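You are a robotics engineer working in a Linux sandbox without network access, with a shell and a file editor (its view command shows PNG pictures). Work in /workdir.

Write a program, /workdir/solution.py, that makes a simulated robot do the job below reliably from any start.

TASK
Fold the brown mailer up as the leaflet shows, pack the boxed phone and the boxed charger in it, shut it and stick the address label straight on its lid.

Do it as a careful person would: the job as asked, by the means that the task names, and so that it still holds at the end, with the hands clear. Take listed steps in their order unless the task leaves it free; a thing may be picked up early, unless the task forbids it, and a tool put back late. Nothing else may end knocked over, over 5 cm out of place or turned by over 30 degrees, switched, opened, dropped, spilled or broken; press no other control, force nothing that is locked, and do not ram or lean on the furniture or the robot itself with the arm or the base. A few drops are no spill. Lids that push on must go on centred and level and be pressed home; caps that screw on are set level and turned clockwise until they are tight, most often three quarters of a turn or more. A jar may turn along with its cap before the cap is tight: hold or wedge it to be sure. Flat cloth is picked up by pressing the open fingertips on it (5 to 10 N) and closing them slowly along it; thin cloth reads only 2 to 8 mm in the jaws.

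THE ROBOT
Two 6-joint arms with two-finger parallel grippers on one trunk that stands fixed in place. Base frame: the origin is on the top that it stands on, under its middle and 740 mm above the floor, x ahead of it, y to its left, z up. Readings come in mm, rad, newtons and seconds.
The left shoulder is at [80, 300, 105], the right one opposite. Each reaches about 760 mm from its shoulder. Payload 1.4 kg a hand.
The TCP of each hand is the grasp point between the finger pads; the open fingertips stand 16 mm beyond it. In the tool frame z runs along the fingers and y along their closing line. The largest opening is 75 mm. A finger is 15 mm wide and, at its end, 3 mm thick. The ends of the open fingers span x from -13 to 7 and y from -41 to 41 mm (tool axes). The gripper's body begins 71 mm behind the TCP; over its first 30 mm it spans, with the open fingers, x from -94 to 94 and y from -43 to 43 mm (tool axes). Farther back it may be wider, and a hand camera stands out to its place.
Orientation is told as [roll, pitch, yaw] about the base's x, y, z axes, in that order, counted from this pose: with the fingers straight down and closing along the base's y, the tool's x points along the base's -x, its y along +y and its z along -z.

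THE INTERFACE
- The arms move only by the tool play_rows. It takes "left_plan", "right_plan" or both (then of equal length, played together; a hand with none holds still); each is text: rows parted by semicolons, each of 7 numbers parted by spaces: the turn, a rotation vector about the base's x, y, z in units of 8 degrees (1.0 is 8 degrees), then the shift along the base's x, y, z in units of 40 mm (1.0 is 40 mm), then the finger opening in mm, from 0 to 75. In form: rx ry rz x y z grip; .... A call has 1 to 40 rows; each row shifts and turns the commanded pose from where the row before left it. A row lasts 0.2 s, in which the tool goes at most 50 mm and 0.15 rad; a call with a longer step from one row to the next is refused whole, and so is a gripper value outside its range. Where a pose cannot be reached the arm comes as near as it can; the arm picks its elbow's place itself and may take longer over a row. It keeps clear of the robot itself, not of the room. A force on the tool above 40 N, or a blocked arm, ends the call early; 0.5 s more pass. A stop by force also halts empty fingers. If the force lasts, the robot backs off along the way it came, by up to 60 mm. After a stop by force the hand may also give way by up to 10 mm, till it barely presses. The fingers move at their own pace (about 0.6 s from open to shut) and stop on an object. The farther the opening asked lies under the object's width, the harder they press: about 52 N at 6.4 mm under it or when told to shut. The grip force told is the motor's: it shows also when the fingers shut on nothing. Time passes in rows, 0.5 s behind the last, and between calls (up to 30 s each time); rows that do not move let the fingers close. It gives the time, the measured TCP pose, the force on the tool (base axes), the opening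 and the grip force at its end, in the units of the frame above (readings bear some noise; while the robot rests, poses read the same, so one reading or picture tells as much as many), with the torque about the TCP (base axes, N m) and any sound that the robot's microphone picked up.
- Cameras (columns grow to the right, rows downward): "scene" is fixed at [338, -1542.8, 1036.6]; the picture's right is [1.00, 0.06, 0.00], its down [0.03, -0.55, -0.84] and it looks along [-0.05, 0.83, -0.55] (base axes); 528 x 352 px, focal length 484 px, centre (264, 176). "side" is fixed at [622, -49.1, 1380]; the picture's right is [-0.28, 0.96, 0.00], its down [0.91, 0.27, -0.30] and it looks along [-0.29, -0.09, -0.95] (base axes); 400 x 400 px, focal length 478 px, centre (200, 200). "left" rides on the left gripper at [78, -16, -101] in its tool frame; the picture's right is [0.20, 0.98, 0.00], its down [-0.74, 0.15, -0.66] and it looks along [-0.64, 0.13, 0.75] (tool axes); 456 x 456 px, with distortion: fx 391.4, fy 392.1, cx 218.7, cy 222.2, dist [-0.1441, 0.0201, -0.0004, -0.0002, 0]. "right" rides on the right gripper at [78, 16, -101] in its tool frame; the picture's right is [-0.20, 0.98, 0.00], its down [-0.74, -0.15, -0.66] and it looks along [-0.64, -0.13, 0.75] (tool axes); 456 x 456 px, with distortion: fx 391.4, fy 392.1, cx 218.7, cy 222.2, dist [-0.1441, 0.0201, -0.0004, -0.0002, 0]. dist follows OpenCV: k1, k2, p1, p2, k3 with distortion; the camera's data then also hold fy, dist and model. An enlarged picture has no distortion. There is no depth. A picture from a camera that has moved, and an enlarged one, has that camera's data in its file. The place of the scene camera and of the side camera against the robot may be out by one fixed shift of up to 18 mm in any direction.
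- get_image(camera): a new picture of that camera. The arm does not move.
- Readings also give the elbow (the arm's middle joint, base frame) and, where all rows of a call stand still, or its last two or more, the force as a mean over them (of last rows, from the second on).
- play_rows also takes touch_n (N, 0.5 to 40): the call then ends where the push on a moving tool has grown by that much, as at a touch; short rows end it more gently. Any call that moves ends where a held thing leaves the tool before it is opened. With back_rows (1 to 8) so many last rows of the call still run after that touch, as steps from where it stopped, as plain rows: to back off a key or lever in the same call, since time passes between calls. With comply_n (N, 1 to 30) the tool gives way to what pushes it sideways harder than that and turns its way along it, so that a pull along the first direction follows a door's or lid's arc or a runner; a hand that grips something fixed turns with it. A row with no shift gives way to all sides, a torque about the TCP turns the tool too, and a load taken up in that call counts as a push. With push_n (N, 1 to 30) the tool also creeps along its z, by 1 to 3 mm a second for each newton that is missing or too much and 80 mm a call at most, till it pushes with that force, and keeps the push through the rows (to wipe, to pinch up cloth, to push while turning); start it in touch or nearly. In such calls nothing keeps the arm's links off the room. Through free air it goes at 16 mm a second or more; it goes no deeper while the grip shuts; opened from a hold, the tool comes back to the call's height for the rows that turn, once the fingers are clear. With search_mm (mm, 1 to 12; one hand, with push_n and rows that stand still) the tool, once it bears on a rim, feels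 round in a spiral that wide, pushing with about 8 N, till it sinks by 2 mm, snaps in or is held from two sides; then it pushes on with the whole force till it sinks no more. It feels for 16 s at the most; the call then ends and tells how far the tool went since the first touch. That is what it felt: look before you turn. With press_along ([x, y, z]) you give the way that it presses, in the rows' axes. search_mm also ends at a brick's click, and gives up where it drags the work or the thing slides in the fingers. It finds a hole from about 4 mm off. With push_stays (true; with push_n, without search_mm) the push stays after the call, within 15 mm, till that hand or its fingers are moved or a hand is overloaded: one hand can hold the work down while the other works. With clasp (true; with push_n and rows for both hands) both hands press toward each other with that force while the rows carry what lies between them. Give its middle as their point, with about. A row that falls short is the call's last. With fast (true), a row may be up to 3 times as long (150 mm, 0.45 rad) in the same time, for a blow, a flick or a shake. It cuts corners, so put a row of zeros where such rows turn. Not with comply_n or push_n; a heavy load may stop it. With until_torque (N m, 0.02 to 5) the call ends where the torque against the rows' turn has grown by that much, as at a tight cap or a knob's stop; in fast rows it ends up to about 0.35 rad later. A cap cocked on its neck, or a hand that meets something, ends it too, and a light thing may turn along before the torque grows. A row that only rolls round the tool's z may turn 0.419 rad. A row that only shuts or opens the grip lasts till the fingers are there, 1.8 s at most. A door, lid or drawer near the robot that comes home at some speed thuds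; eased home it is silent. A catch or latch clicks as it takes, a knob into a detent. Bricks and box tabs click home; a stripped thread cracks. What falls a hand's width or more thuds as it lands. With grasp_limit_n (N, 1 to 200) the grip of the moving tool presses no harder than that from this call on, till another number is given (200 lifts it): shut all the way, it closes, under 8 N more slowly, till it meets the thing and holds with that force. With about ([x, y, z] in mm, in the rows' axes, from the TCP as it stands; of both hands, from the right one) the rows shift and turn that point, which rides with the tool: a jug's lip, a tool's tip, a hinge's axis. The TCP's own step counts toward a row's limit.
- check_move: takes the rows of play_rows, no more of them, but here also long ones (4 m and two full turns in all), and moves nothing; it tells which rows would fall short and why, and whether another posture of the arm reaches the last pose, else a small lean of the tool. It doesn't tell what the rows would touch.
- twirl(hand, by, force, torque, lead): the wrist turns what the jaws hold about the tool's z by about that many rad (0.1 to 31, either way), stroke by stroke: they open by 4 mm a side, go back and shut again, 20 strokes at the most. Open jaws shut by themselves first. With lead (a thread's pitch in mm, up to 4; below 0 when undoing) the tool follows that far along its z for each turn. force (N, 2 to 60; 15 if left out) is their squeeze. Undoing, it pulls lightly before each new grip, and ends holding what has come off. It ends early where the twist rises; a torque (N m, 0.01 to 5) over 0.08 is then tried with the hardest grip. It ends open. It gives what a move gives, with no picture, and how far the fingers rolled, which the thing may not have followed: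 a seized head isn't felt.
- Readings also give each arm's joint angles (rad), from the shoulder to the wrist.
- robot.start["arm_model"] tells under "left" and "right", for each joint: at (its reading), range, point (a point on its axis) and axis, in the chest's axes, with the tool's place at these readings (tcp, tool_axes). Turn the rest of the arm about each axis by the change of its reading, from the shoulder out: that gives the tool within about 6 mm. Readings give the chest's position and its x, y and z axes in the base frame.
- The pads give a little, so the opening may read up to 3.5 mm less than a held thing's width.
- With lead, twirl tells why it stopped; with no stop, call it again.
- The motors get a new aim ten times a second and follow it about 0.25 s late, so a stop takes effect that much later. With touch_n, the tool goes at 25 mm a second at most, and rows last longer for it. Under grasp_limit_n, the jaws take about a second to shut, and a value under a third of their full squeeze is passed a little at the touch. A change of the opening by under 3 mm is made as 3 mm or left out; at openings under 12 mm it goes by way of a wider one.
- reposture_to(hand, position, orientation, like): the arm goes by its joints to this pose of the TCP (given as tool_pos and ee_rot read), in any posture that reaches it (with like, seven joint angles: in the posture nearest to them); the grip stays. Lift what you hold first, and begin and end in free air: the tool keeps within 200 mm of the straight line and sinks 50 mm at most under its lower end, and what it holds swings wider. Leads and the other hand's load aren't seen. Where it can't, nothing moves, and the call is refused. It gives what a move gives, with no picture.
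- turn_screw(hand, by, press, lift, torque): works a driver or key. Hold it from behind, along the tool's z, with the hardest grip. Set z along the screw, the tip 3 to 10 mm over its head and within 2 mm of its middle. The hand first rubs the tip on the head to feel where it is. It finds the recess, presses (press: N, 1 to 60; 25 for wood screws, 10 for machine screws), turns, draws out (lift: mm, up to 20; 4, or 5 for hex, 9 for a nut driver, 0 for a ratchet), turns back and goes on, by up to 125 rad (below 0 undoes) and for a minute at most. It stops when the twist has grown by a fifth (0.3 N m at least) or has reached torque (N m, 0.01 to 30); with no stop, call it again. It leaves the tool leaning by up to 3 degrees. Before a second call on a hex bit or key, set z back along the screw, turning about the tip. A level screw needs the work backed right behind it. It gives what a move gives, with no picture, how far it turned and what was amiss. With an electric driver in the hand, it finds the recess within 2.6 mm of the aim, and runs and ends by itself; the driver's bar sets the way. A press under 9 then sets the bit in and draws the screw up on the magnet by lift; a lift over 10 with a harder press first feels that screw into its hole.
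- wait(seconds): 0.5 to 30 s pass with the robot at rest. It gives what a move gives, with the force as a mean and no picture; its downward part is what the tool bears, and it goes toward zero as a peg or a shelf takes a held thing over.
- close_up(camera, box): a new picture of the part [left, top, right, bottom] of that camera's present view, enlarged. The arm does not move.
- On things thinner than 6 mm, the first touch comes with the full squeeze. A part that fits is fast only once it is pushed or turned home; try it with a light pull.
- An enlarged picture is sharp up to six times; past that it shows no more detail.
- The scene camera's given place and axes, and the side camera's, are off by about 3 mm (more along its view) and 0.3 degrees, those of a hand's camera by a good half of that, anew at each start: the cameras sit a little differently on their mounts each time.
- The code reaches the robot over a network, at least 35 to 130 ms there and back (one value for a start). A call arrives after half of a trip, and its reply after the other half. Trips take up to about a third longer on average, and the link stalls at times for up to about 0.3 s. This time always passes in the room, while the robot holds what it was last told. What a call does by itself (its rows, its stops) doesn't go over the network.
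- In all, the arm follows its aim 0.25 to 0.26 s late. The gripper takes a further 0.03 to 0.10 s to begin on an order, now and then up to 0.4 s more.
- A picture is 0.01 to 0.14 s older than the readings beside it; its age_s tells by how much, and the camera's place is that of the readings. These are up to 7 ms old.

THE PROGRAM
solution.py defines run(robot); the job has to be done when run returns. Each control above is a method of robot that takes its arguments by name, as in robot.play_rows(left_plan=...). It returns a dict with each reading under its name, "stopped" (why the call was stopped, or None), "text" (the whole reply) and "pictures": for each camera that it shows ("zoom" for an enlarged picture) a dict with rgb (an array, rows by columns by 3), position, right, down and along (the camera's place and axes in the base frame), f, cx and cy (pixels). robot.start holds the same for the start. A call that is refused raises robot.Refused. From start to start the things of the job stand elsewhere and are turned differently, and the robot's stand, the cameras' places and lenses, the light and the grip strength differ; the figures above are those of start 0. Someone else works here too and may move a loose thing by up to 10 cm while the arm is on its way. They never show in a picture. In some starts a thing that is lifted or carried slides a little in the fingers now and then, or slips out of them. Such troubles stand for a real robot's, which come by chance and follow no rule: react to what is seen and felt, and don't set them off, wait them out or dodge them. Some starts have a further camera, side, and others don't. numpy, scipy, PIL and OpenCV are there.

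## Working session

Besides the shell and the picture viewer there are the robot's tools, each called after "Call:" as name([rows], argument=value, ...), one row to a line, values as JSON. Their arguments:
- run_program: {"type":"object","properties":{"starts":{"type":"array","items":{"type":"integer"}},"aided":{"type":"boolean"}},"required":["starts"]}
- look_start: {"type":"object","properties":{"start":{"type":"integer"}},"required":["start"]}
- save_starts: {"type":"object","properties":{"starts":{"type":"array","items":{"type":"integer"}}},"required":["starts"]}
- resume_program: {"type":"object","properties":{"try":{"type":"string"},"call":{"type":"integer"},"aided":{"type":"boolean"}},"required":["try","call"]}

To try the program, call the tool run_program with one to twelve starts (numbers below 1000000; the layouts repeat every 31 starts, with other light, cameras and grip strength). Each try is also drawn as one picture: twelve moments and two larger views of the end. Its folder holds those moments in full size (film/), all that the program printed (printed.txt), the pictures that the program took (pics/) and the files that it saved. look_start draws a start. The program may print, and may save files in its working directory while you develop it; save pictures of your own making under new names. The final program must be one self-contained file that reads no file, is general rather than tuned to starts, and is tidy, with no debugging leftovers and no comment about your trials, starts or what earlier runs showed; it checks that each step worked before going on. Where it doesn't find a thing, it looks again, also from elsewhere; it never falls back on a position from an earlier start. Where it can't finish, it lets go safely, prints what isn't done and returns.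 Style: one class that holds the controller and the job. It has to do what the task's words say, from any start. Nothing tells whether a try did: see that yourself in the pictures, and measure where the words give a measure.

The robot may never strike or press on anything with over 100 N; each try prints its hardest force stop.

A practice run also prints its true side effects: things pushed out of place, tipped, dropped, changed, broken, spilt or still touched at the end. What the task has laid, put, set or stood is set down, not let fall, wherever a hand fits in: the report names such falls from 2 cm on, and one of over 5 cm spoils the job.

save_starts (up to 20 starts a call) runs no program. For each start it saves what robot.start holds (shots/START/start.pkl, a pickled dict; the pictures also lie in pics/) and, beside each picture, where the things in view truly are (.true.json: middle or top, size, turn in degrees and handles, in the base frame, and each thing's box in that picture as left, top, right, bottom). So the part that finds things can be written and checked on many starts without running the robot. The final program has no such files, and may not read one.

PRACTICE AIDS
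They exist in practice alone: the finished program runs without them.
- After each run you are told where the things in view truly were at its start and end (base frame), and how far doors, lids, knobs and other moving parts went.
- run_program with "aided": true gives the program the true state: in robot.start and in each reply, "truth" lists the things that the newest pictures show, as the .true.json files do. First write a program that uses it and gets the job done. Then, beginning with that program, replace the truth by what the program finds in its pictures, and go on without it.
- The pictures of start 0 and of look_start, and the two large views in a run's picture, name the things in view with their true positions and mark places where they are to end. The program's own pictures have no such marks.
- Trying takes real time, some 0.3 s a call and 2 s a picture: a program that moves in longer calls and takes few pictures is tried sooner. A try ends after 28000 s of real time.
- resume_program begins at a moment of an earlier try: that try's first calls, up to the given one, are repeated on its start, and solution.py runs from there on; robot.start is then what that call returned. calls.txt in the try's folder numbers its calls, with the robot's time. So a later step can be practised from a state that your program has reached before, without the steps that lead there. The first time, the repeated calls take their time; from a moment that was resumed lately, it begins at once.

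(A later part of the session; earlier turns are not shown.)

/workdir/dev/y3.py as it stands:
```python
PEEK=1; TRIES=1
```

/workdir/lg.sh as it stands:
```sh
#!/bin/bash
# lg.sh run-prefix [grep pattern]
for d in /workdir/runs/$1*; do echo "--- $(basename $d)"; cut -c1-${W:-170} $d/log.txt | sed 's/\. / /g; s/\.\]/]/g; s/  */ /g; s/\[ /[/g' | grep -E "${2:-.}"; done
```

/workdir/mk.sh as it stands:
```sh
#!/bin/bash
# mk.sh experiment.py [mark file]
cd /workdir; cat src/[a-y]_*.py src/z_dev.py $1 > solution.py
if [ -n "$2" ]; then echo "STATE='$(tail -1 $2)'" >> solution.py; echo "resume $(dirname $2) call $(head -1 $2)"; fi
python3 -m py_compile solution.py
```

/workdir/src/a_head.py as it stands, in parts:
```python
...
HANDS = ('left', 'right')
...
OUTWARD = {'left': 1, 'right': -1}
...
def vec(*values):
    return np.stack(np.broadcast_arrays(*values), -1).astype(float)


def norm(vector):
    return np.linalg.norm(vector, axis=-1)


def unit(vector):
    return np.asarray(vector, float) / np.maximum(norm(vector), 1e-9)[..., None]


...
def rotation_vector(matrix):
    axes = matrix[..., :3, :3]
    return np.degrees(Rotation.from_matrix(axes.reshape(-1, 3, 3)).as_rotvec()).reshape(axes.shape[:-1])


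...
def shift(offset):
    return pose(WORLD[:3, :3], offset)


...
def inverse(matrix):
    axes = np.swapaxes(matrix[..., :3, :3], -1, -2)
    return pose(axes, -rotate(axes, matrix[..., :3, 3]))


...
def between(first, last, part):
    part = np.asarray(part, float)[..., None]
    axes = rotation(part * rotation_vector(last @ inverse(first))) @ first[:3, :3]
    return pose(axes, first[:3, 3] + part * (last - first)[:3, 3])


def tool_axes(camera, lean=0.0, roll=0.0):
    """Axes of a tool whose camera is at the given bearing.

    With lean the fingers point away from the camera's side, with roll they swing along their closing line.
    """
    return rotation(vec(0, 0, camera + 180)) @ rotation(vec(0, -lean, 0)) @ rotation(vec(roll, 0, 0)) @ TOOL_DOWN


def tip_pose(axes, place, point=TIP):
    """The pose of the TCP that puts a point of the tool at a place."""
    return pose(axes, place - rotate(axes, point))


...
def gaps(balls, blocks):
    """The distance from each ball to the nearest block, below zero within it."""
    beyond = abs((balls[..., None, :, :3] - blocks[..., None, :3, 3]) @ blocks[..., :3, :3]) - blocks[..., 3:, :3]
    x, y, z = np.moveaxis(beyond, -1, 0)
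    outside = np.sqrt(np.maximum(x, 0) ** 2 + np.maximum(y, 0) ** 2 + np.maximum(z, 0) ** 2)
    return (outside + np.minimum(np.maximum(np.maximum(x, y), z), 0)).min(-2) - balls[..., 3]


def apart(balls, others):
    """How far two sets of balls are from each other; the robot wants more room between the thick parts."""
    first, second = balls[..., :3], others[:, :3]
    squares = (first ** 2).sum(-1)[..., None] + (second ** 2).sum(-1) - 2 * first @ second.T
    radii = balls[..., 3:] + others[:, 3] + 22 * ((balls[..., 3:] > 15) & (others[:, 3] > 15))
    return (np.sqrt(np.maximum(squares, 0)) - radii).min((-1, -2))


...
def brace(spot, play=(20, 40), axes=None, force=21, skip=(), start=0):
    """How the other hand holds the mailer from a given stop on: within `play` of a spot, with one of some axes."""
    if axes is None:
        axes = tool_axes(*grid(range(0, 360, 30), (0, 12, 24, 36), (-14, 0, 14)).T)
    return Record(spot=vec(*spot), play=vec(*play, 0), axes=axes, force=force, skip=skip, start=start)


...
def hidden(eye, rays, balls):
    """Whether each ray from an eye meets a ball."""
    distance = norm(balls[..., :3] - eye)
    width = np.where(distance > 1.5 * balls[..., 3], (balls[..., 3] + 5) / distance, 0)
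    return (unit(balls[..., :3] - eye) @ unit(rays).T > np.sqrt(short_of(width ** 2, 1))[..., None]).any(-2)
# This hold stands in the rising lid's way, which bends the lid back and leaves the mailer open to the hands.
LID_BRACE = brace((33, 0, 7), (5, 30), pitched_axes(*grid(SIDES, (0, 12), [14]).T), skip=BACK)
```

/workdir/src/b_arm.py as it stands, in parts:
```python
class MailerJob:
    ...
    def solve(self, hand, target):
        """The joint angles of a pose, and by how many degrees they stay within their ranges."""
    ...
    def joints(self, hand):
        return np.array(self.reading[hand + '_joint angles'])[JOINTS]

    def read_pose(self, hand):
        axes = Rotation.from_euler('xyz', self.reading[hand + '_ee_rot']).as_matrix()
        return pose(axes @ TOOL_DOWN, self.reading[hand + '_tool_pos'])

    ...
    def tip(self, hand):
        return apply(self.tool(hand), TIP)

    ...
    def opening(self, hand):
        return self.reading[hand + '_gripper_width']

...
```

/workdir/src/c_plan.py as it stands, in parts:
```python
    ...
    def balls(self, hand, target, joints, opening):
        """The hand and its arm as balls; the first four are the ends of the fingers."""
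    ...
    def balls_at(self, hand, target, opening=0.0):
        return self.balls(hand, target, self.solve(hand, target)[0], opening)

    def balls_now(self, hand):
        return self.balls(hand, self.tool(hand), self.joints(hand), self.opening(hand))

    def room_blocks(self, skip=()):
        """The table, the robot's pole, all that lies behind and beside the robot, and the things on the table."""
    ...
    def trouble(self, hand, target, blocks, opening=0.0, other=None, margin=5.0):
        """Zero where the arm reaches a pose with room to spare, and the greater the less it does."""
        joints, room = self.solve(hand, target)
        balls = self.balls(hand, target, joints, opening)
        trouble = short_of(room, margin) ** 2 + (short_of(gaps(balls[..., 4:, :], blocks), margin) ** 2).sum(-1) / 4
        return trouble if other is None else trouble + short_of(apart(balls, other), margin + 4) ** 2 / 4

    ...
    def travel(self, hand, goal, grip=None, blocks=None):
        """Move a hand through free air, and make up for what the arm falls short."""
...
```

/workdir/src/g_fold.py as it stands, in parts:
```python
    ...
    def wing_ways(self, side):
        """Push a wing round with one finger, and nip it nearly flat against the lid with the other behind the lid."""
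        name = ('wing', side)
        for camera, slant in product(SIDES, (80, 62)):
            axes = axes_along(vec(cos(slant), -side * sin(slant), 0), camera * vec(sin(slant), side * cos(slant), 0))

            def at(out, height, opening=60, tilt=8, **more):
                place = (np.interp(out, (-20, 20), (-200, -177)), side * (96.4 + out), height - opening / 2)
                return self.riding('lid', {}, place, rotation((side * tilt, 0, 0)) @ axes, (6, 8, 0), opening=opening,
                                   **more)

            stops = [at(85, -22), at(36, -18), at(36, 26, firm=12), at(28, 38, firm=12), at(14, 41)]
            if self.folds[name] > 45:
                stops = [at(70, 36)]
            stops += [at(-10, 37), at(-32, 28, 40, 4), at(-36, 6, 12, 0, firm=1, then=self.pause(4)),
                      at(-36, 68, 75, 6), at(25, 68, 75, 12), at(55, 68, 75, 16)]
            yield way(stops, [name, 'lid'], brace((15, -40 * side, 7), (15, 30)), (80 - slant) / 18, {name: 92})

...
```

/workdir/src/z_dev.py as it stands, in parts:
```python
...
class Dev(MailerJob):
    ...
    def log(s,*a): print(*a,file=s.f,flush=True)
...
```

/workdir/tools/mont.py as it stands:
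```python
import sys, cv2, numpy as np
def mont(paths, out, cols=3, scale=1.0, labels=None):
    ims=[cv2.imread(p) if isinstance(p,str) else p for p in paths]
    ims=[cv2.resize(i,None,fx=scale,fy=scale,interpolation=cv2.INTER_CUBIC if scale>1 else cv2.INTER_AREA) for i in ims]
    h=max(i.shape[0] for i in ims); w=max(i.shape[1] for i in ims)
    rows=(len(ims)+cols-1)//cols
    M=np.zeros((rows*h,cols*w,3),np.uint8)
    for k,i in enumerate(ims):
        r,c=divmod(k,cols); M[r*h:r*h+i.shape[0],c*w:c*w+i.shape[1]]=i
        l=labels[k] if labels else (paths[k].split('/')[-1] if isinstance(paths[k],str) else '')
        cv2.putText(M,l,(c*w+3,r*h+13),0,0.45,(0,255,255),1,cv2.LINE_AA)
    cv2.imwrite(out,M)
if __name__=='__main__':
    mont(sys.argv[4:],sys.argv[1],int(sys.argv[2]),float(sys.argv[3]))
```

```bash
cd /workdir && cat src/z_dev.py; ./lg.sh 071 | tail -50; cat tools/pk.py
```

```text
import pickle, base64, traceback, zlib, time
np.set_printoptions(precision=1, suppress=True, linewidth=200)
SKIP=('left_','right_','time','chest','right joints','left joints','hardest press','stops so far')
NAMES={'front wall':'front','back wall':'back','lid':'lid','tuck flap':'flap'}
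for w,s_ in(('left',-1),('right',1)):
    NAMES.update({w+' front ear':('front ear',s_),w+' back ear':('back ear',s_),w+' outer wall':('outer',s_),w+' wall top':('rim',s_),w+' inner wall':('inner',s_)})
TN={'phone':'boxed phone','charger':'boxed charger','label':'address label','feeder':'label feeder'}
def short(k): return k if isinstance(k,str) else ''.join(w[0] for w in k[0].split())+'+-'[k[1]<0]
def true_state(truth,near):
    m=truth['brown mailer']; y=yaw_of(near); F={}
    for k,t in truth.items():
        if 'now' in t: F[NAMES.get(k) or (('wing',-1 if 'left' in k else 1) if 'left' in k or 'right' in k else 'flap')]=t['now'] or 0.
    return flat_pose(m['centre'][0],m['centre'][1],y+wrap(m['yaw']-90-y,180)),F
def xyy(M): return np.r_[M[:2,3],yaw_of(M)]
class Proxy:
    def __init__(s,robot,dev): s.r,s.d=robot,dev; s.start=robot.start; s.Refused=robot.Refused
    def __getattr__(s,name):
        def call(**k):
            r=getattr(s.r,name)(**k); s.d.n+=1; s.d.note(r); return r
        return call
class Dev(MailerJob):
    def __init__(s,robot):
        s.f=open('log.txt','w'); s.rec=[]; s.n=0; s.truth={}; s.shown=0; s.dry='dry' in vars(type(robot)); robot=Proxy(robot,s)
        if 'STATE' in globals():
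            s.__dict__.update(pickle.loads(zlib.decompress(base64.b64decode(STATE)))); s.robot=robot; s.reading=robot.start; s.sheet=s.flat_sheet()
        else: MailerJob.__init__(s,robot)
        s.note(robot.start)
    def log(s,*a): print(*a,file=s.f,flush=True)
    def at(s): return f"#{s.n} {s.reading['time']:.0f}s"
    def note(s,r):
        for t in r.get('truth',[]) or []: s.truth[t['name'].replace('brown mailer ','')]=dict(t,at=s.n)
    def take(s,r):
        MailerJob.take(s,r)
        extra=[l for l in r['text'].split('\n') if not l.startswith(SKIP) and 'changed by as much' not in l and l.strip()]
        key=re.sub(r'[-\d.]+','',' '.join(extra)); same=key==getattr(s,'key',''); s.key=key
        if extra and not same: s.log('   >>',s.at(),' | '.join(extra).replace(', approached as far as the arm can','').replace('; the commanded pose is now the measured one','').replace(' (the readings are from after the stop)','')[:200])
    def state(s,tag='',hands=HANDS):
        for h in hands:
            R=s.box[:3,:3].T
            s.log(f"{s.at()} {tag} {h[0]} tip{apply(inverse(s.box),s.tip(h))} lag{R@s.lag(h)} F{R@s.force(h)} w{s.opening(h)}")
    def view(s,cam,p):
        s.rec.append(dict(cam=cam,pic=dict(p,rgb=cv2.imencode('.png',p['rgb'][:,:,::-1])[1]),n=s.n,r={k:v for k,v in s.reading.items() if k not in('pictures','text','truth','arm_model')},truth=dict(s.truth),box=s.box,folds=dict(s.folds),things=dict(s.things),edge=s.edge,err=dict(s.errors),wall=s.wall))
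        return MailerJob.view(s,cam,p)
    def angles(s,tag=''):
        if 'brown mailer' not in s.truth: return s.log(f'  E{s.at()}',tag,xyy(s.box),' '.join(f'{short(k)}={v:.0f}' for k,v in s.folds.items() if abs(v)>3))
        B,F=true_state(s.truth,s.box); d=xyy(s.box)-xyy(B); d[2]=wrap(d[2])
        old=getattr(s,'F1',{}); s.F1=dict(F); s.F0=dict(F)
        s.log(f'  T{s.at()}',tag,xyy(B).round(),*['err',d.round()]*bool(norm(d)>2.5),*['TILT',s.truth['brown mailer']['tilt']]*bool(s.truth['brown mailer']['tilt']),' '.join(f"{short(k)}={F[k]:.0f}"+(f'({s.folds[k]-F[k]:+.0f})' if abs(s.folds[k]-F[k])>4.5 else '') for k in HINGES if k in F and max(abs(F[k]-old.get(k,0)),abs(s.folds[k]-F[k])-2)>2.5))
    def misses(s):
        out=[]
        for n,F in s.things.items():
            T=s.truth.get(TN.get(n))
            if T and n!='feeder': out.append(f"{n} {np.r_[F[:2,3]-T['centre'][:2],wrap(yaw_of(F)-T['yaw']+90*(n=='label'),180)]}")
        return ' '.join(out)
    def mark(s,name):
        s.wait(0.5)
        st={k:v for k,v in s.__dict__.items() if k not in('robot','f','rec','reading','shown','sheet','dry')}
        st['cameras']={k:dict(v,rgb=np.zeros(v['rgb'].shape,np.uint8)) for k,v in s.cameras.items()}
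        open(f'mark_{name}.txt','w').write(f'{s.n}\n'+base64.b64encode(zlib.compress(pickle.dumps(st))).decode())
    def sync(s,things=()):
        s.box,F=true_state(s.truth,s.box); s.folds.update(F)
        for n in things:
            x=s.truth.get(TN[n])
            if x: s.things[n]=flat_pose(*x['centre'][:2],x['yaw']-90*(n=='label')+90*(n!='label' and x['size'][1]>x['size'][0]))
            if n=='label': s.things['feeder']=s.things['label']@shift((-LABEL_ON_FEEDER,0,0))
    def survey(s):
        if s.box is not None: return
        MailerJob.survey(s); s.angles('survey'); s.log('  edge',round(s.edge),'wall',round(s.wall),s.misses())
        if CHEAT: s.sync(LOOKS)
    def look(s):
        MailerJob.look(s); s.angles()
        if CHEAT: s.sync()
    def look_at(s,name,hand):
        MailerJob.look_at(s,name,hand); s.log('  at',s.misses())
        if CHEAT: s.sync([name])
    def carry(s,grips,boxes):
        s.log(s.at(),'carry',*[f'{h[0]}{apply(g,TIP).round()}' for h,g in grips.items()],'to',xyy(boxes[-1]).round()); return MailerJob.carry(s,grips,boxes)
    def peek(s,tag,hand):
        s.zoom('side',s.mailer_points()[::6]); R=s.box[:3,:3].T
        s.log(f"   {s.at()} {tag} {hand[0]}{apply(inverse(s.box),s.tip(hand)).round()} lag{(R@s.lag(hand)).round()} F{(R@s.force(hand)).round()} w{s.opening(hand):.0f}",s.changes())
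    def changes(s):
        if 'brown mailer' not in s.truth: return ''
        B,F=true_state(s.truth,s.box); old=getattr(s,'F0',{}); d=xyy(inverse(s.box)@B); out=[f'box{d.round()}']*bool(norm(d)>2.5)+[f'{short(k)}={v:.0f}' for k,v in F.items() if abs(v-old.get(k,0))>1.5]
        s.F0={**old,**{k:v for k,v in F.items() if abs(v-old.get(k,0))>1.5}}; return ' '.join(out+['TILT']*bool(s.truth['brown mailer']['tilt']))
    def set_hold(s,task):
        MailerJob.set_hold(s,task); h=OTHER[task.hand]; d=rotate(inverse(s.box),s.tip(h)-apply(task.hold,TIP))
        if norm(d[:2])>3.5: s.peek(f'hold skid {d.round()}',h)
    def bear(s,*a):
        s.loud=PEEK>1; MailerJob.bear(s,*a); s.loud=False
    def latch(s,task):
        s.loud=PEEK; MailerJob.latch(s,task); s.loud=False
    def move(s,hand,*a,**k):
        r=MailerJob.move(s,hand,*a,**k)
        if getattr(s,'loud',0): s.peek('mv',hand)
        return r
    def follow(s,task):
        s.tries+=1
        if s.tries>TRIES: raise KeyboardInterrupt
        H=task.hold; s.log(s.at(),'do',task.hand[0],f'cost {task.cost:.1f}/{task.way.cost:.1f}',*([] if H is None else ['hold',apply(inverse(task.box)@H,TIP).round(),'z',(inverse(task.box)@H)[:3,2]]))
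        for k,at in enumerate(task.way.stops):
            if (at.firm or at.then or at.place[2]==51) and PEEK:
                def then(task,old=at.then,k=k):
                    if old: old(task)
                    s.peek(f's{k}',task.hand)
                task.way.stops[k]=Record(**dict(vars(at),then=then))
        MailerJob.follow(s,task)
    def carry_out(s,step,later):
        if step.done(): return
        s.mark(f'{getattr(s,"k",0)+1:02}'); s.k=getattr(s,'k',0)+1; s.log(f'== {s.k}',step.name,s.at())
        if s.k>LAST: raise KeyboardInterrupt
        s.tries=0; MailerJob.carry_out(s,step,later)
CHEAT=True; PEEK=False; TRIES=9; LAST=99
def exp(c): c.work()
def tb():
    import sys; e=sys.exc_info(); return 'EXC '+repr(e[1])[:200]+' '+'>'.join(f'{f.name}:{f.lineno}' for f in traceback.extract_tb(e[2])[1:])
def run(robot):
    c=Dev(robot); t=time.time()
    try: exp(c)
    except BaseException: c.log(tb())
    finally: c.log('end',c.at(),f'real {time.time()-t:.0f} cpu {time.process_time():.0f}'); pickle.dump(c.rec,open('rec.pkl','wb'))
--- 071_start2
== 14 fold a wing #385 807s
#385 807s carry r[66 -25 36] to [310 -60 164]
 T#394 830s [309 -59 165] 
#394 830s do r cost 0.2/0.0 hold [15 -55 7] z [0 0 -1]
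 #402 848s s2 r[-98 133 101] lag[5 -1 6] F[-5 1 -3] w60 back=91 w+=22
 #405 850s s3 r[-85 124 108] lag[4 -4 8] F[-4 3 -3] w60 w+=51
 #411 860s s7 r[-104 59 125] lag[-2 2 -2] F[3 -0 1] w12 back=89 lid=-33 flap=58 w+=166
 T#418 876s [310 -58 165] flap=58(+11) w+=98(-6)
== 15 fold a wing #419 877s
#419 877s do l cost 0.7/0.0 hold [30 40 7] z [0 0 -1]
 #427 898s s2 l[-99 -133 101] lag[6 3 6] F[-8 -4 -3] w59 back=91 w-=14
 #430 900s s3 l[-86 -124 108] lag[6 6 8] F[-7 -4 -2] w60 w-=39
 #436 910s s7 l[-108 -66 120] lag[3 7 4] F[3 -3 0] w13 box[-13 14 -9] front=88 w-=101 lid=-25
 T#442 921s [319 -74 156] err [-9 16 9] lid=-24(-7) w-=58(+34)
EXC KeyboardInterrupt() exp:1649>work:1535>carry_out:1647>carry_out:1528>follow:1634
end #442 921s real 121 cpu 8
# pk.py RUN n1 n2 ... : montage of the recorded views at these calls
import sys,pickle,glob,cv2
sys.path.insert(0,'/workdir/tools'); from mont import mont
d=glob.glob('/workdir/runs/'+sys.argv[1]+'*')[0]; R=pickle.load(open(d+'/rec.pkl','rb')); ims=[];L=[]
for n in sys.argv[2:]:
    r=min(R,key=lambda r:abs(r['n']-int(n))); ims.append(cv2.imdecode(r['pic']['rgb'],1)); L.append(f"{r['n']} {r['cam']}")
ims=[cv2.resize(i,None,fx=420/i.shape[0],fy=420/i.shape[0],interpolation=cv2.INTER_AREA) for i in ims]
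mont(ims,'/workdir/view/a.png',min(3,len(ims)),1.0,L)
```

```bash
cd /workdir && python3 tools/pk.py 071 405 411 418 430 436 442
```

```text
(no output)
```

View /workdir/view/a.png

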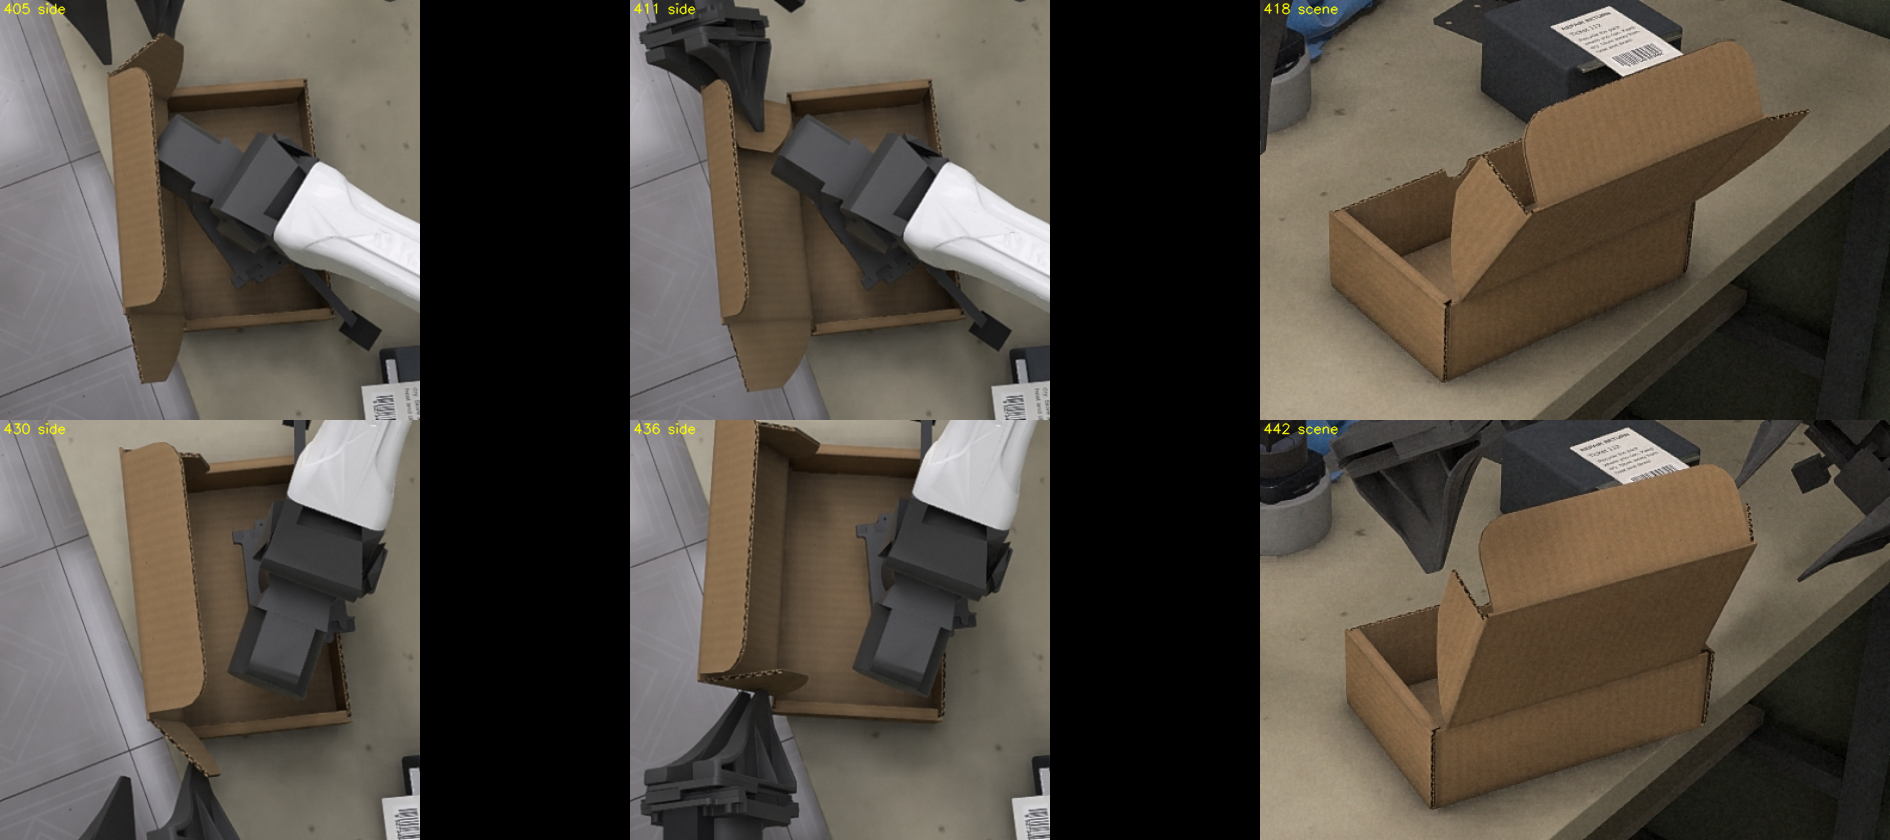

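```bash
cd /workdir && cp -r src old/src_ctx7 && python3 - <<'E'
import re
p='src/g_fold.py'; s=open(p).read()
s=s.replace("brace((15, -40 * side, 7), (15, 30)), (80 - slant) / 18","brace((-20, 0, 7), (20, 40)), (80 - slant) / 18")
open(p,'w').write(s)
p='src/a_head.py'; s=open(p).read()
s=s.replace(".any(-2)\n# This hold",".any(-2)\n\n\n# This hold").rstrip('\n')+'\n'
open(p,'w').write(s)
E
echo "PEEK=1; TRIES=2" > dev/y3.py; ./mk.sh dev/y3.py runs/071_start2/mark_15.txt; ls runs | tail -3
```

```text
resume runs/071_start2 call 419
069_start2
070_start2
071_start2
```

Call:
resume_program(try="runs/071_start2", call=419, aided=true)

```text
start 2: the program ran to its end; ended at 983 s after 46 calls; force stops 0; side effects: none; picture: runs/072_start2/film.png
truly, at the start (base frame, mm): brown mailer middle [251.0, -228.0, 2.0], turned 119.0 degrees; boxed phone middle [312.0, -614.0, 9.0], turned -166.0 degrees; brown mailer inside top [247.0, -230.0, 3.0], turned 119.0 degrees; boxed charger middle [173.0, -538.0, 10.0], turned 15.0 degrees; address label middle [240.0, 167.0, 75.0], turned 74.0 degrees; brown mailer left front ear middle [401.0, -298.0, 2.0], turned to -0.0 degrees (shut 90.0, open 0.0); brown mailer left outer wall middle [319.0, -350.0, 2.0], turned to 0.0 degrees (shut 90.0, open 0.0); brown mailer left wall top middle [336.0, -380.0, 2.0], turned to 0.0 degrees (shut 90.0, open 0.0); brown mailer left inner wall middle [353.0, -410.0, 2.0], turned to 0.0 degrees (shut 90.0, open 0.0); brown mailer front wall middle [336.0, -180.0, 2.0], turned to 0.0 degrees (shut 90.0, open 0.0); brown mailer left back ear middle [232.0, -393.0, 2.0], turned to 0.0 degrees (shut 90.0, open 0.0); label feeder middle [204.0, 177.0, 38.0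], turned 74.0 degrees; brown mailer back wall middle [165.0, -276.0, 2.0], turned to -0.0 degrees (shut 90.0, open 0.0); brown mailer right front ear middle [269.0, -63.0, 2.0], turned to -0.0 degrees (shut 90.0, open 0.0); brown mailer right outer wall middle [182.0, -105.0, 2.0], turned to 0.0 degrees (shut 90.0, open 0.0); brown mailer left lid wing middle [138.0, -429.0, 2.0], turned to 0.0 degrees (shut 90.0, open 0.0)
truly, at the end (base frame, mm): brown mailer middle [312.0, -58.0, 2.0], turned -106.0 degrees; boxed phone middle [312.0, -614.0, 9.0], turned -166.0 degrees; brown mailer inside top [316.0, -59.0, 3.0], turned -106.0 degrees; boxed charger middle [173.0, -538.0, 10.0], turned 15.0 degrees; address label middle [240.0, 167.0, 75.0], turned 74.0 degrees; brown mailer right lid wing middle [367.0, -171.0, 133.0], turned to 97.9 degrees (shut 90.0, open 0.0); brown mailer tuck flap middle [433.0, -92.0, 200.0], turned to 56.2 degrees (shut 90.0, open 0.0); brown mailer lid middle [411.0, -86.0, 119.0], turned to -31.5 degrees (shut 90.0, open 0.0); brown mailer right wall top middle [283.0, -159.0, 65.0], turned to 81.6 degrees (shut 90.0, open 0.0); label feeder middle [204.0, 177.0, 38.0], turned 74.0 degrees; brown mailer left lid wing middle [442.0, 30.0, 122.0], turned to 8.1 degrees (shut 90.0, open 0.0); brown mailer left wall top middle [341.0, 43.0, 65.0], turned to 82.1 degrees (shut 90.0, open 0.0); brown mailer right outer wall middle [282.0, -162.0, 33.0], turned to 89.6 degrees (shut 90.0, open 0.0); brown mailer right inner wall middle [284.0, -155.0, 34.0], turned to 97.7 degrees (shut 90.0, open 0.0); brown mailer left outer wall middle [342.0, 47.0, 33.0], turned to 89.6 degrees (shut 90.0, open 0.0); brown mailer back wall middle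 [376.0, -76.0, 33.0], turned to 89.0 degrees (shut 90.0, open 0.0)
truly, parts that move: brown mailer left front ear turns from 90 (shut) to 0 (open) degrees: -0 at the start, -0 to -0 on the way, -0 at the end; brown mailer left outer wall turns from 90 (shut) to 0 (open) degrees: 0 at the start, 0 to 89.6 on the way, 89.6 at the end; brown mailer left wall top turns from 90 (shut) to 0 (open) degrees: 0 at the start, 0 to 82.1 on the way, 82.1 at the end; brown mailer left inner wall turns from 90 (shut) to 0 (open) degrees: 0 at the start, 0 to 97.2 on the way, 97.2 at the end; brown mailer front wall turns from 90 (shut) to 0 (open) degrees: 0 at the start, 0 to 90.4 on the way, 90.3 at the end; brown mailer left back ear turns from 90 (shut) to 0 (open) degrees: 0 at the start, 0 to 0 on the way, 0 at the end; brown mailer back wall turns from 90 (shut) to 0 (open) degrees: -0 at the start, -0 to 91 on the way, 89 at the end; brown mailer right front ear turns from 90 (shut) to 0 (open) degrees: -0 at the start, -0 to -0 on the way, -0 at the end
```

```bash
cd /workdir && ./lg.sh 072
```

```text
--- 072_start2
== 15 fold a wing #420 882s
#420 882s do l cost 1.2/0.0 hold [-20 20 7] z [-0 -0.2 -1 ]
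 #428 904s s2 l[-96 -133 102] lag[6 3 5] F[-7 -2 -2] w60 back=91 w-=30 lid=-24
 #431 906s s3 l[-87 -125 108] lag[5 5 7] F[-5 -6 -2] w60 w-=50
 #435 914s s7 l[-105 -62 125] lag[-0 3 -1] F[5 -0 0] w12 back=89 w-=165 lid=-34 flap=56
 >> #436 915s left hand out of reach: row 4 (row 4: the arm would meet the other arm; short by 6.0 mm and 0.017 rad)
 T#443 933s [311 -58 164] w-=14(-14)
#443 933s do l cost 1.7/0.0 hold [-20 20 7] z [-0 -0.2 -1 ]
 #451 952s s2 l[-98 -132 102] lag[1 -0 2] F[-3 -3 -1] w61 w-=38 lid=-27
 #453 954s s3 l[-89 -125 107] lag[2 1 3] F[-5 -3 -0] w60 w-=53
 #457 962s s7 l[-106 -61 124] lag[-1 0 -1] F[5 -0 0] w12 w-=167 lid=-35
 >> #458 964s left hand out of reach: row 5 (row 5: the arm would meet the other arm; short by 6.0 mm and 0.017 rad)
 T#465 983s [312 -58 164] w-=8(+6)
EXC KeyboardInterrupt() exp:1649>work:1535>carry_out:1647>carry_out:1528>follow:1634
end #465 983s real 113 cpu 5
```

```bash
cd /workdir && ls tools dev; cat tools/off.py | head -40; sed -n 430,440p runs/072_start2/calls.txt | cut -c1-300; grep -l "meet the other arm" runs/*/log.txt runs/*/printed.txt 2>/dev/null | head -20
```

```text
dev:
blank.py
ctl.py
e1.py
e2.py
e3.py
e4.py
e5.py
fit1.py
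flapmap.py
h.py
help.py
kin.py
maps.py
model0.py
reach.py
rect.py
t1.py
t2.py
t3.py
v1.py
v2.py
v3.py
v3b.py
wingmap.py
x1.py
x2.py
x3.py
x4.py
x5.py
x6.py
x7.py
x8.py
x9.py
y1.py
y2.py
y3.py

tools:
cal.py
dry.py
mont.py
off.py
pk.py
sim.py
sub.py
import glob,pickle,sys,os,json,time
exec(compile(''.join(open(f).read() for f in sorted(glob.glob('/workdir/src/[a-y]_*.py'))),'SRC','exec'))
np.set_printoptions(precision=1, suppress=True, linewidth=200)
sys.path.insert(0,'/workdir/tools')
from mont import mont
class Fake:
    def __init__(s,k): s.start=pickle.load(open(f'/workdir/shots/{k}/start.pkl','rb'))
def truth(s):
    th={}
    for c in ['scene','side','left','right']:
        for t in json.load(open(f'/workdir/shots/{s}/pics/000_{c}.true.json'))['things']: th[t['name']]=t
    return th
430 905.8 s play_rows
431 905.8 s close_up
432 908.2 s play_rows
433 909.4 s play_rows
434 913.9 s wait
435 914.0 s close_up
436 915.4 s play_rows
437 922.1 s play_rows
438 923.7 s play_rows
439 928.2 s play_rows
440 929.1 s play_rows
runs/006_start13/log.txt
runs/009_start13/log.txt
runs/017_start13/log.txt
runs/029_start13/log.txt
runs/046_start13/log.txt
runs/053_start13/log.txt
runs/072_start2/log.txt
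```

```bash
cd /workdir && python3 tools/pk.py 072 431 435 && cat tools/sim.py tools/dry.py
```

```text
# planning-only simulation: python3 tools/sim.py K...
exec(open('/workdir/tools/off.py').read())
WALL={0:632,4:728,6:780,13:636,19:540,21:648,30:572,7:480}
def xyy(M): return np.r_[M[:2,3],yaw_of(M)].round()
class Sim(MailerJob):
    def __init__(s,k):
        super().__init__(Fake(k)); t=truth(k); m=t['brown mailer']; s.k=k; s.out=[]
        s.box=flat_pose(*m['centre'][:2],wrap(m['yaw']-90,180)); s.edge={6:365,15:365,13:398}.get(k,410); s.wall=WALL.get(k,436)
        for n,q,d in(('phone','boxed phone',0),('charger','boxed charger',0),('label','address label',90)):
            x=t[q]; s.things[n]=flat_pose(*x['centre'][:2],x['yaw']-d+90*(n!='label' and x['size'][1]>x['size'][0]))
        s.things['feeder']=s.things['label']@shift((-LABEL_ON_FEEDER,0,0))
    def survey(s): pass
    def look(s): pass
    def carry(s,grips,boxes): s.box=boxes[-1]; s.out.append(f'C{"".join(h[0] for h in grips)}{xyy(s.box)}'); return True
    def follow(s,task): s.folds.update(task.way.result); s.out.append(f'{s.name}:{task.hand[0]}{task.cost:.0f}'); s.last=task
    def pack(s,name,task): s.follow(task); s.packed.append(name); del s.things[name]
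    def label(s,task): s.follow(task); s.packed.append('label')
    def carry_out(s,step,later):
        s.name=''.join(w[:4] for w in step.name.split() if w not in('the','a','an','in','on','wall'))[-8:]; MailerJob.carry_out(s,step,later)
if __name__=='__main__':
  for k in map(int,sys.argv[1:]):
    c=Sim(k); t=time.time()
    try: c.work()
    except RuntimeError as e: c.out.append(f'!!{c.name} {e}')
    print(k,f'{time.time()-t:.0f}s',' '.join(c.out).replace('.','').replace('[ ','[').replace('  ',' ').replace('  ',' '),flush=True)
# dry run of solution.py on a perfect, contact-free robot with a perfect job: python3 tools/dry.py START
import sys,os,pickle,json,numpy as np
k=int(sys.argv[1]); G={}; os.makedirs('/tmp/dry',exist_ok=True); os.chdir('/tmp/dry'); exec(open('/workdir/solution.py').read(),G)
from scipy.spatial.transform import Rotation as Rot
WALL={0:632,4:728,6:780,13:636,19:540,21:648,30:572,7:480}
class Robot:
    dry=1
    class Refused(Exception): pass
    def __init__(s):
        s.start=pickle.load(open(f'/workdir/shots/{k}/start.pkl','rb')); th={}
        for c in ['scene','side','left','right']:
            for t in json.load(open(f'/workdir/shots/{k}/pics/000_{c}.true.json'))['things']: th[t['name']]=t
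        s.j=G['MailerJob'](s); s.P={h:s.j.read_pose(h) for h in G['HANDS']}; s.r=dict(s.start,text=''); s.start['truth']=list(th.values())
    def upd(s):
        for h,P in s.P.items():
            q=s.j.solve(h,P)[0]; s.r[h+'_joint angles']=np.insert(q,2,0); s.r[h+'_tool_pos']=P[:3,3].copy(); s.r[h+'_ee_rot']=Rot.from_matrix(P[:3,:3]@G['TOOL_DOWN']).as_euler('xyz')
    def play_rows(s,left_plan=None,right_plan=None,**kw):
        s.r=dict(s.r)
        for h,p in(('left',left_plan),('right',right_plan)):
            for row in (p.split(';') if p else []):
                v=np.array(row.split(),float); assert np.linalg.norm(v[:3])*8<8.6 and np.linalg.norm(v[3:6])<1.25 and 0<=v[6]<=75,row
                s.P[h]=G['pose'](G['rotation'](v[:3]*8)@s.P[h][:3,:3],s.P[h][:3,3]+v[3:6]*40); s.r[h+'_gripper_width']=v[6]+5*(v[6] in(40,50))
        s.r['time']+=0.5+0.2*len((left_plan or right_plan).split(';')); s.upd(); return s.r
    def wait(s,seconds): s.r['time']+=seconds; return s.r
    def close_up(s,camera,box): return dict(s.r,pictures={'zoom':s.start['pictures'][camera]})
    def get_image(s,camera): return dict(s.r,pictures={camera:s.start['pictures'][camera]})
D=G['Dev']
def survey(s):
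    m=s.truth['brown mailer']; s.box=G['flat_pose'](*m['centre'][:2],G['wrap'](m['yaw']-90,180)); s.sync(G['LOOKS']); s.edge={6:365,15:365,13:398}.get(k,410); s.wall=WALL.get(k,436); G['CHEAT']=False; s.truth={}; G['LAST']=99
    s.robot.r.start['truth']=[]; s.robot.r.r.pop('truth',None)
def look(s):
    for h in G['HANDS']: s.park(h,s.mailer_points()[::6])
S0=D.survey
def both(s):
    if len(sys.argv)>2:
        try: S0(s)
        except RuntimeError as e: s.log('SURVEY',e)
        s.errors={k:v*0 for k,v in s.errors.items()}; s.anchor('left','right')
    survey(s)
D.survey=both; D.look=look; D.look_at=lambda *a:None; D.mark=lambda *a:None
G['run'](Robot())
print(''.join(l for l in open('log.txt') if not l.startswith(('  T#','MARK'))))
```

View /workdir/view/a.png

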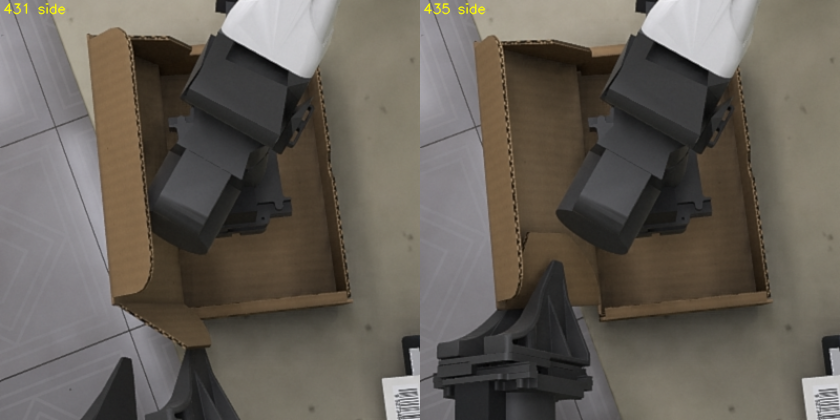

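```bash
cd /workdir && cat > dev/y4.py <<'E'
def exp(c):
    c.edge=410; c.things={}; rng=np.random.default_rng(1); out=[]
    blocks=np.array(c.room_blocks())
    def rnd(hand,centre,spread,n=4000):
        cam,lean,roll=rng.uniform((0,-40,-80),(360,60,80),(n,3)).T
        P=tip_pose(tool_axes(cam,lean,roll),centre+rng.normal(0,1,(n,3))*spread)
        return P[c.solve(hand,P)[1]>10]
    for k in range(10):
        H,G=HANDS[::-1] if k%2==0 else HANDS
        c.travel(G,tip_pose(tool_axes(180+40*OUTWARD[G]),c.arms[G].foot+vec(250,150*OUTWARD[G],200)),(0,75,40)[k%3])
        P=rnd(H,vec(330,20*OUTWARD[H],170),15); P=P[(P[:,2,2]<-0.85)&(c.trouble(H,P,blocks,0,c.balls_now(G),15)==0)]
        c.travel(H,P[0],0 if k<8 else 75)
        held=c.balls(H,c.read_pose(H),c.joints(H),c.opening(H)); now=c.read_pose(G); count=0
        for Q in rnd(G,c.tip(H)+vec(0,110*OUTWARD[G],70),vec(120,90,80)):
            gap=apart(c.balls_at(G,Q,c.opening(G)),held)
            if not 45<gap<75 or gaps(c.balls_at(G,Q),blocks[:3]).min()<10: continue
            mid=between(now,Q,np.linspace(0,1,12))
            if apart(c.balls_at(G,mid,75),held).min()<35 or c.solve(G,mid)[1].min()<3: continue
            b=c.balls_at(G,Q,c.opening(G)); D=norm(b[:,None,:3]-held[:,:3])-b[:,3:]-held[:,3]; i,j=np.unravel_index(D.argmin(),D.shape)
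            u=unit(unit(held[j,:3]-b[i,:3])+rng.normal(0,0.15,3)); steps=shift(np.outer(np.arange(0,33)*3.,u))@Q
            if c.solve(G,steps)[1].min()<3: continue
            rows=[' '.join(f'{x:.5f}' for x in (*rotation_vector(Q@inverse(now))/8,*(Q-now)[:3,3]/40))+f' {c.grip[G]:.0f}']+['0 0 0 '+' '.join(f'{x:.5f}' for x in u*3/40)+f' {c.grip[G]:.0f}']*32
            try: t=c.robot.check_move(**{G+'_plan':';'.join(rows)})['text']
            except c.robot.Refused as e: t='REF '+str(e)
            out.append(dict(H=H,G=G,r={k:v for k,v in c.reading.items() if k not in('pictures','truth','text')},steps=steps,text=t)); count+=1
            if count==50: break
        c.log(k,count,out[-1]['text'][:600])
        c.travel(H,tip_pose(tool_axes(180+40*OUTWARD[H]),c.arms[H].foot+vec(250,150*OUTWARD[H],200)),0)
    pickle.dump(out,open('probe.pkl','wb'))
E
./mk.sh dev/y4.py
```

```text
(no output)
```

Call:
run_program(starts=[6], aided=true)

```text
start 6: the program ran to its end; ended at 2 s after 1 calls; force stops 0; side effects: none; picture: runs/073_start6/film.png
truly, at the start (base frame, mm): brown mailer middle [233.0, 133.0, 2.0], turned 103.0 degrees; boxed phone middle [258.0, -230.0, 9.0], turned -36.0 degrees; brown mailer inside top [229.0, 132.0, 3.0], turned 103.0 degrees; boxed charger middle [147.0, -195.0, 10.0], turned -91.0 degrees; address label middle [250.0, 514.0, 75.0], turned 77.0 degrees; brown mailer right front ear middle [296.0, 286.0, 2.0], turned to -0.0 degrees (shut 90.0, open 0.0); brown mailer front wall middle [328.0, 155.0, 2.0], turned to 0.0 degrees (shut 90.0, open 0.0); brown mailer right outer wall middle [201.0, 269.0, 2.0], turned to 0.0 degrees (shut 90.0, open 0.0); brown mailer right wall top middle [193.0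, 303.0, 2.0], turned to 0.0 degrees (shut 90.0, open 0.0); brown mailer right inner wall middle [185.0, 336.0, 2.0], turned to 0.0 degrees (shut 90.0, open 0.0); brown mailer left inner wall middle [280.0, -71.0, 2.0], turned to 0.0 degrees (shut 90.0, open 0.0); brown mailer left front ear middle [357.0, 23.0, 2.0], turned to -0.0 degrees (shut 90.0, open 0.0); label feeder middle [213.0, 522.0, 38.0], turned 77.0 degrees; brown mailer left wall top middle [272.0, -38.0, 2.0], turned to 0.0 degrees (shut 90.0, open 0.0); brown mailer right back ear middle [108.0, 242.0, 2.0], turned to 0.0 degrees (shut 90.0, open 0.0); brown mailer back wall middle [137.0, 110.0, 2.0], turned to -0.0 degrees (shut 90.0, open 0.0)
truly, at the end (base frame, mm): brown mailer middle [233.0, 133.0, 2.0], turned 103.0 degrees; boxed phone middle [258.0, -230.0, 9.0], turned -36.0 degrees; brown mailer inside top [229.0, 132.0, 3.0], turned 103.0 degrees; boxed charger middle [147.0, -195.0, 10.0], turned -91.0 degrees; address label middle [250.0, 514.0, 75.0], turned 77.0 degrees; label feeder middle [213.0, 522.0, 38.0], turned 77.0 degrees; brown mailer right front ear middle [296.0, 286.0, 2.0], turned to -0.0 degrees (shut 90.0, open 0.0); brown mailer left inner wall middle [280.0, -71.0, 2.0], turned to 0.0 degrees (shut 90.0, open 0.0); brown mailer right inner wall middle [185.0, 336.0, 2.0], turned to 0.0 degrees (shut 90.0, open 0.0); brown mailer right wall top middle [193.0, 303.0, 2.0], turned to 0.0 degrees (shut 90.0, open 0.0); brown mailer right outer wall middle [201.0, 269.0, 2.0], turned to 0.0 degrees (shut 90.0, open 0.0); brown mailer left wall top middle [272.0, -38.0, 2.0], turned to 0.0 degrees (shut 90.0, open 0.0); brown mailer left outer wall middle [264.0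, -4.0, 2.0], turned to 0.0 degrees (shut 90.0, open 0.0); brown mailer left front ear middle [357.0, 23.0, 2.0], turned to -0.0 degrees (shut 90.0, open 0.0); brown mailer front wall middle [328.0, 155.0, 2.0], turned to 0.0 degrees (shut 90.0, open 0.0); brown mailer left back ear middle [169.0, -21.0, 2.0], turned to 0.0 degrees (shut 90.0, open 0.0)
truly, parts that move: brown mailer right front ear turns from 90 (shut) to 0 (open) degrees: -0 at the start, -0 to -0 on the way, -0 at the end; brown mailer front wall turns from 90 (shut) to 0 (open) degrees: 0 at the start, 0 to 0 on the way, 0 at the end; brown mailer right outer wall turns from 90 (shut) to 0 (open) degrees: 0 at the start, 0 to 0 on the way, 0 at the end; brown mailer right wall top turns from 90 (shut) to 0 (open) degrees: 0 at the start, 0 to 0 on the way, 0 at the end; brown mailer right inner wall turns from 90 (shut) to 0 (open) degrees: 0 at the start, 0 to 0 on the way, 0 at the end; brown mailer left inner wall turns from 90 (shut) to 0 (open) degrees: 0 at the start, 0 to 0 on the way, 0 at the end; brown mailer left front ear turns from 90 (shut) to 0 (open) degrees: -0 at the start, -0 to -0 on the way, -0 at the end; brown mailer left wall top turns from 90 (shut) to 0 (open) degrees: 0 at the start, 0 to 0 on the way, 0 at the end
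```

```bash
cd /workdir && ./lg.sh 073
```

```text
--- 073_start6
 >> #1 2s left hand out of reach: row 6 (row 6: joint 4 at its end (1 is at the shoulder); short by 19.0 mm and 0.07 rad)
EXC RuntimeError('the left arm was stopped on its way') exp:1666>travel:647>require:302
end #1 2s real 1 cpu 0
```

```bash
cd /workdir && sed -i 's/tool_axes(180+40\*OUTWARD\[\([GH]\)\])/tool_axes(180+30*OUTWARD[\1],25)/g' dev/y4.py && ./mk.sh dev/y4.py && cat >> tools/dry.py <<'E'
E
sed -i "s/    def wait(s,seconds)/    def check_move(s,**k): return dict(text='ok')\n    def wait(s,seconds)/" tools/dry.py && python3 tools/dry.py 6 | tail -20
```

```text
0 35 ok
1 50 ok
2 46 ok
3 50 ok
4 50 ok
5 50 ok
6 47 ok
7 32 ok
8 50 ok
9 43 ok
end #483 88s real 3 cpu 4
```

Call:
run_program(starts=[6], aided=true)

```text
start 6: the program ran to its end; ended at 145 s after 486 calls; force stops 0; side effects: none; picture: runs/074_start6/film.png
truly, at the start (base frame, mm): brown mailer middle [233.0, 133.0, 2.0], turned 103.0 degrees; boxed phone middle [258.0, -230.0, 9.0], turned -36.0 degrees; brown mailer inside top [229.0, 132.0, 3.0], turned 103.0 degrees; boxed charger middle [147.0, -195.0, 10.0], turned -91.0 degrees; address label middle [250.0, 514.0, 75.0], turned 77.0 degrees; brown mailer right front ear middle [296.0, 286.0, 2.0], turned to -0.0 degrees (shut 90.0, open 0.0); brown mailer front wall middle [328.0, 155.0, 2.0], turned to 0.0 degrees (shut 90.0, open 0.0); brown mailer right outer wall middle [201.0, 269.0, 2.0], turned to 0.0 degrees (shut 90.0, open 0.0); brown mailer right wall top middle [193.0, 303.0, 2.0], turned to 0.0 degrees (shut 90.0, open 0.0); brown mailer right inner wall middle [185.0, 336.0, 2.0], turned to 0.0 degrees (shut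 90.0, open 0.0); brown mailer left inner wall middle [280.0, -71.0, 2.0], turned to 0.0 degrees (shut 90.0, open 0.0); brown mailer left front ear middle [357.0, 23.0, 2.0], turned to -0.0 degrees (shut 90.0, open 0.0); label feeder middle [213.0, 522.0, 38.0], turned 77.0 degrees; brown mailer left wall top middle [272.0, -38.0, 2.0], turned to 0.0 degrees (shut 90.0, open 0.0); brown mailer right back ear middle [108.0, 242.0, 2.0], turned to 0.0 degrees (shut 90.0, open 0.0); brown mailer back wall middle [137.0, 110.0, 2.0], turned to -0.0 degrees (shut 90.0, open 0.0)
truly, at the end (base frame, mm): brown mailer middle [233.0, 133.0, 2.0], turned 103.0 degrees; boxed phone middle [258.0, -230.0, 9.0], turned -36.0 degrees; brown mailer inside top [229.0, 132.0, 3.0], turned 103.0 degrees; boxed charger middle [147.0, -195.0, 10.0], turned -91.0 degrees; address label middle [250.0, 514.0, 75.0], turned 77.0 degrees; label feeder middle [213.0, 522.0, 38.0], turned 77.0 degrees; brown mailer right inner wall middle [185.0, 336.0, 2.0], turned to 0.0 degrees (shut 90.0, open 0.0); brown mailer right front ear middle [296.0, 286.0, 2.0], turned to -0.0 degrees (shut 90.0, open 0.0); folded orange t-shirt middle [140.0, -586.0, 29.0], turned 91.0 degrees; brown mailer right wall top middle [193.0, 303.0, 2.0], turned to 0.0 degrees (shut 90.0, open 0.0); folded orange t-shirt middle [123.0, -591.0, 9.0], turned 89.0 degrees; brown mailer right outer wall middle [201.0, 269.0, 2.0], turned to 0.0 degrees (shut 90.0, open 0.0); brown mailer right back ear middle [108.0, 242.0, 2.0], turned to 0.0 degrees (shut 90.0, open 0.0); brown mailer front wall middle [328.0, 155.0, 2.0], turned to 0.0 degrees (shut 90.0, open 0.0); brown mailer left inner wall middle [280.0, -71.0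, 2.0], turned to 0.0 degrees (shut 90.0, open 0.0); brown mailer right lid wing middle [14.0, 206.0, 2.0], turned to 0.0 degrees (shut 90.0, open 0.0)
truly, parts that move: brown mailer right front ear turns from 90 (shut) to 0 (open) degrees: -0 at the start, -0 to -0 on the way, -0 at the end; brown mailer front wall turns from 90 (shut) to 0 (open) degrees: 0 at the start, 0 to 0 on the way, 0 at the end; brown mailer right outer wall turns from 90 (shut) to 0 (open) degrees: 0 at the start, 0 to 0 on the way, 0 at the end; brown mailer right wall top turns from 90 (shut) to 0 (open) degrees: 0 at the start, 0 to 0 on the way, 0 at the end; brown mailer right inner wall turns from 90 (shut) to 0 (open) degrees: 0 at the start, 0 to 0 on the way, 0 at the end; brown mailer left inner wall turns from 90 (shut) to 0 (open) degrees: 0 at the start, 0 to 0 on the way, 0 at the end; brown mailer left front ear turns from 90 (shut) to 0 (open) degrees: -0 at the start, -0 to -0 on the way, -0 at the end; brown mailer left wall top turns from 90 (shut) to 0 (open) degrees: 0 at the start, 0 to 0 on the way, 0 at the end
```

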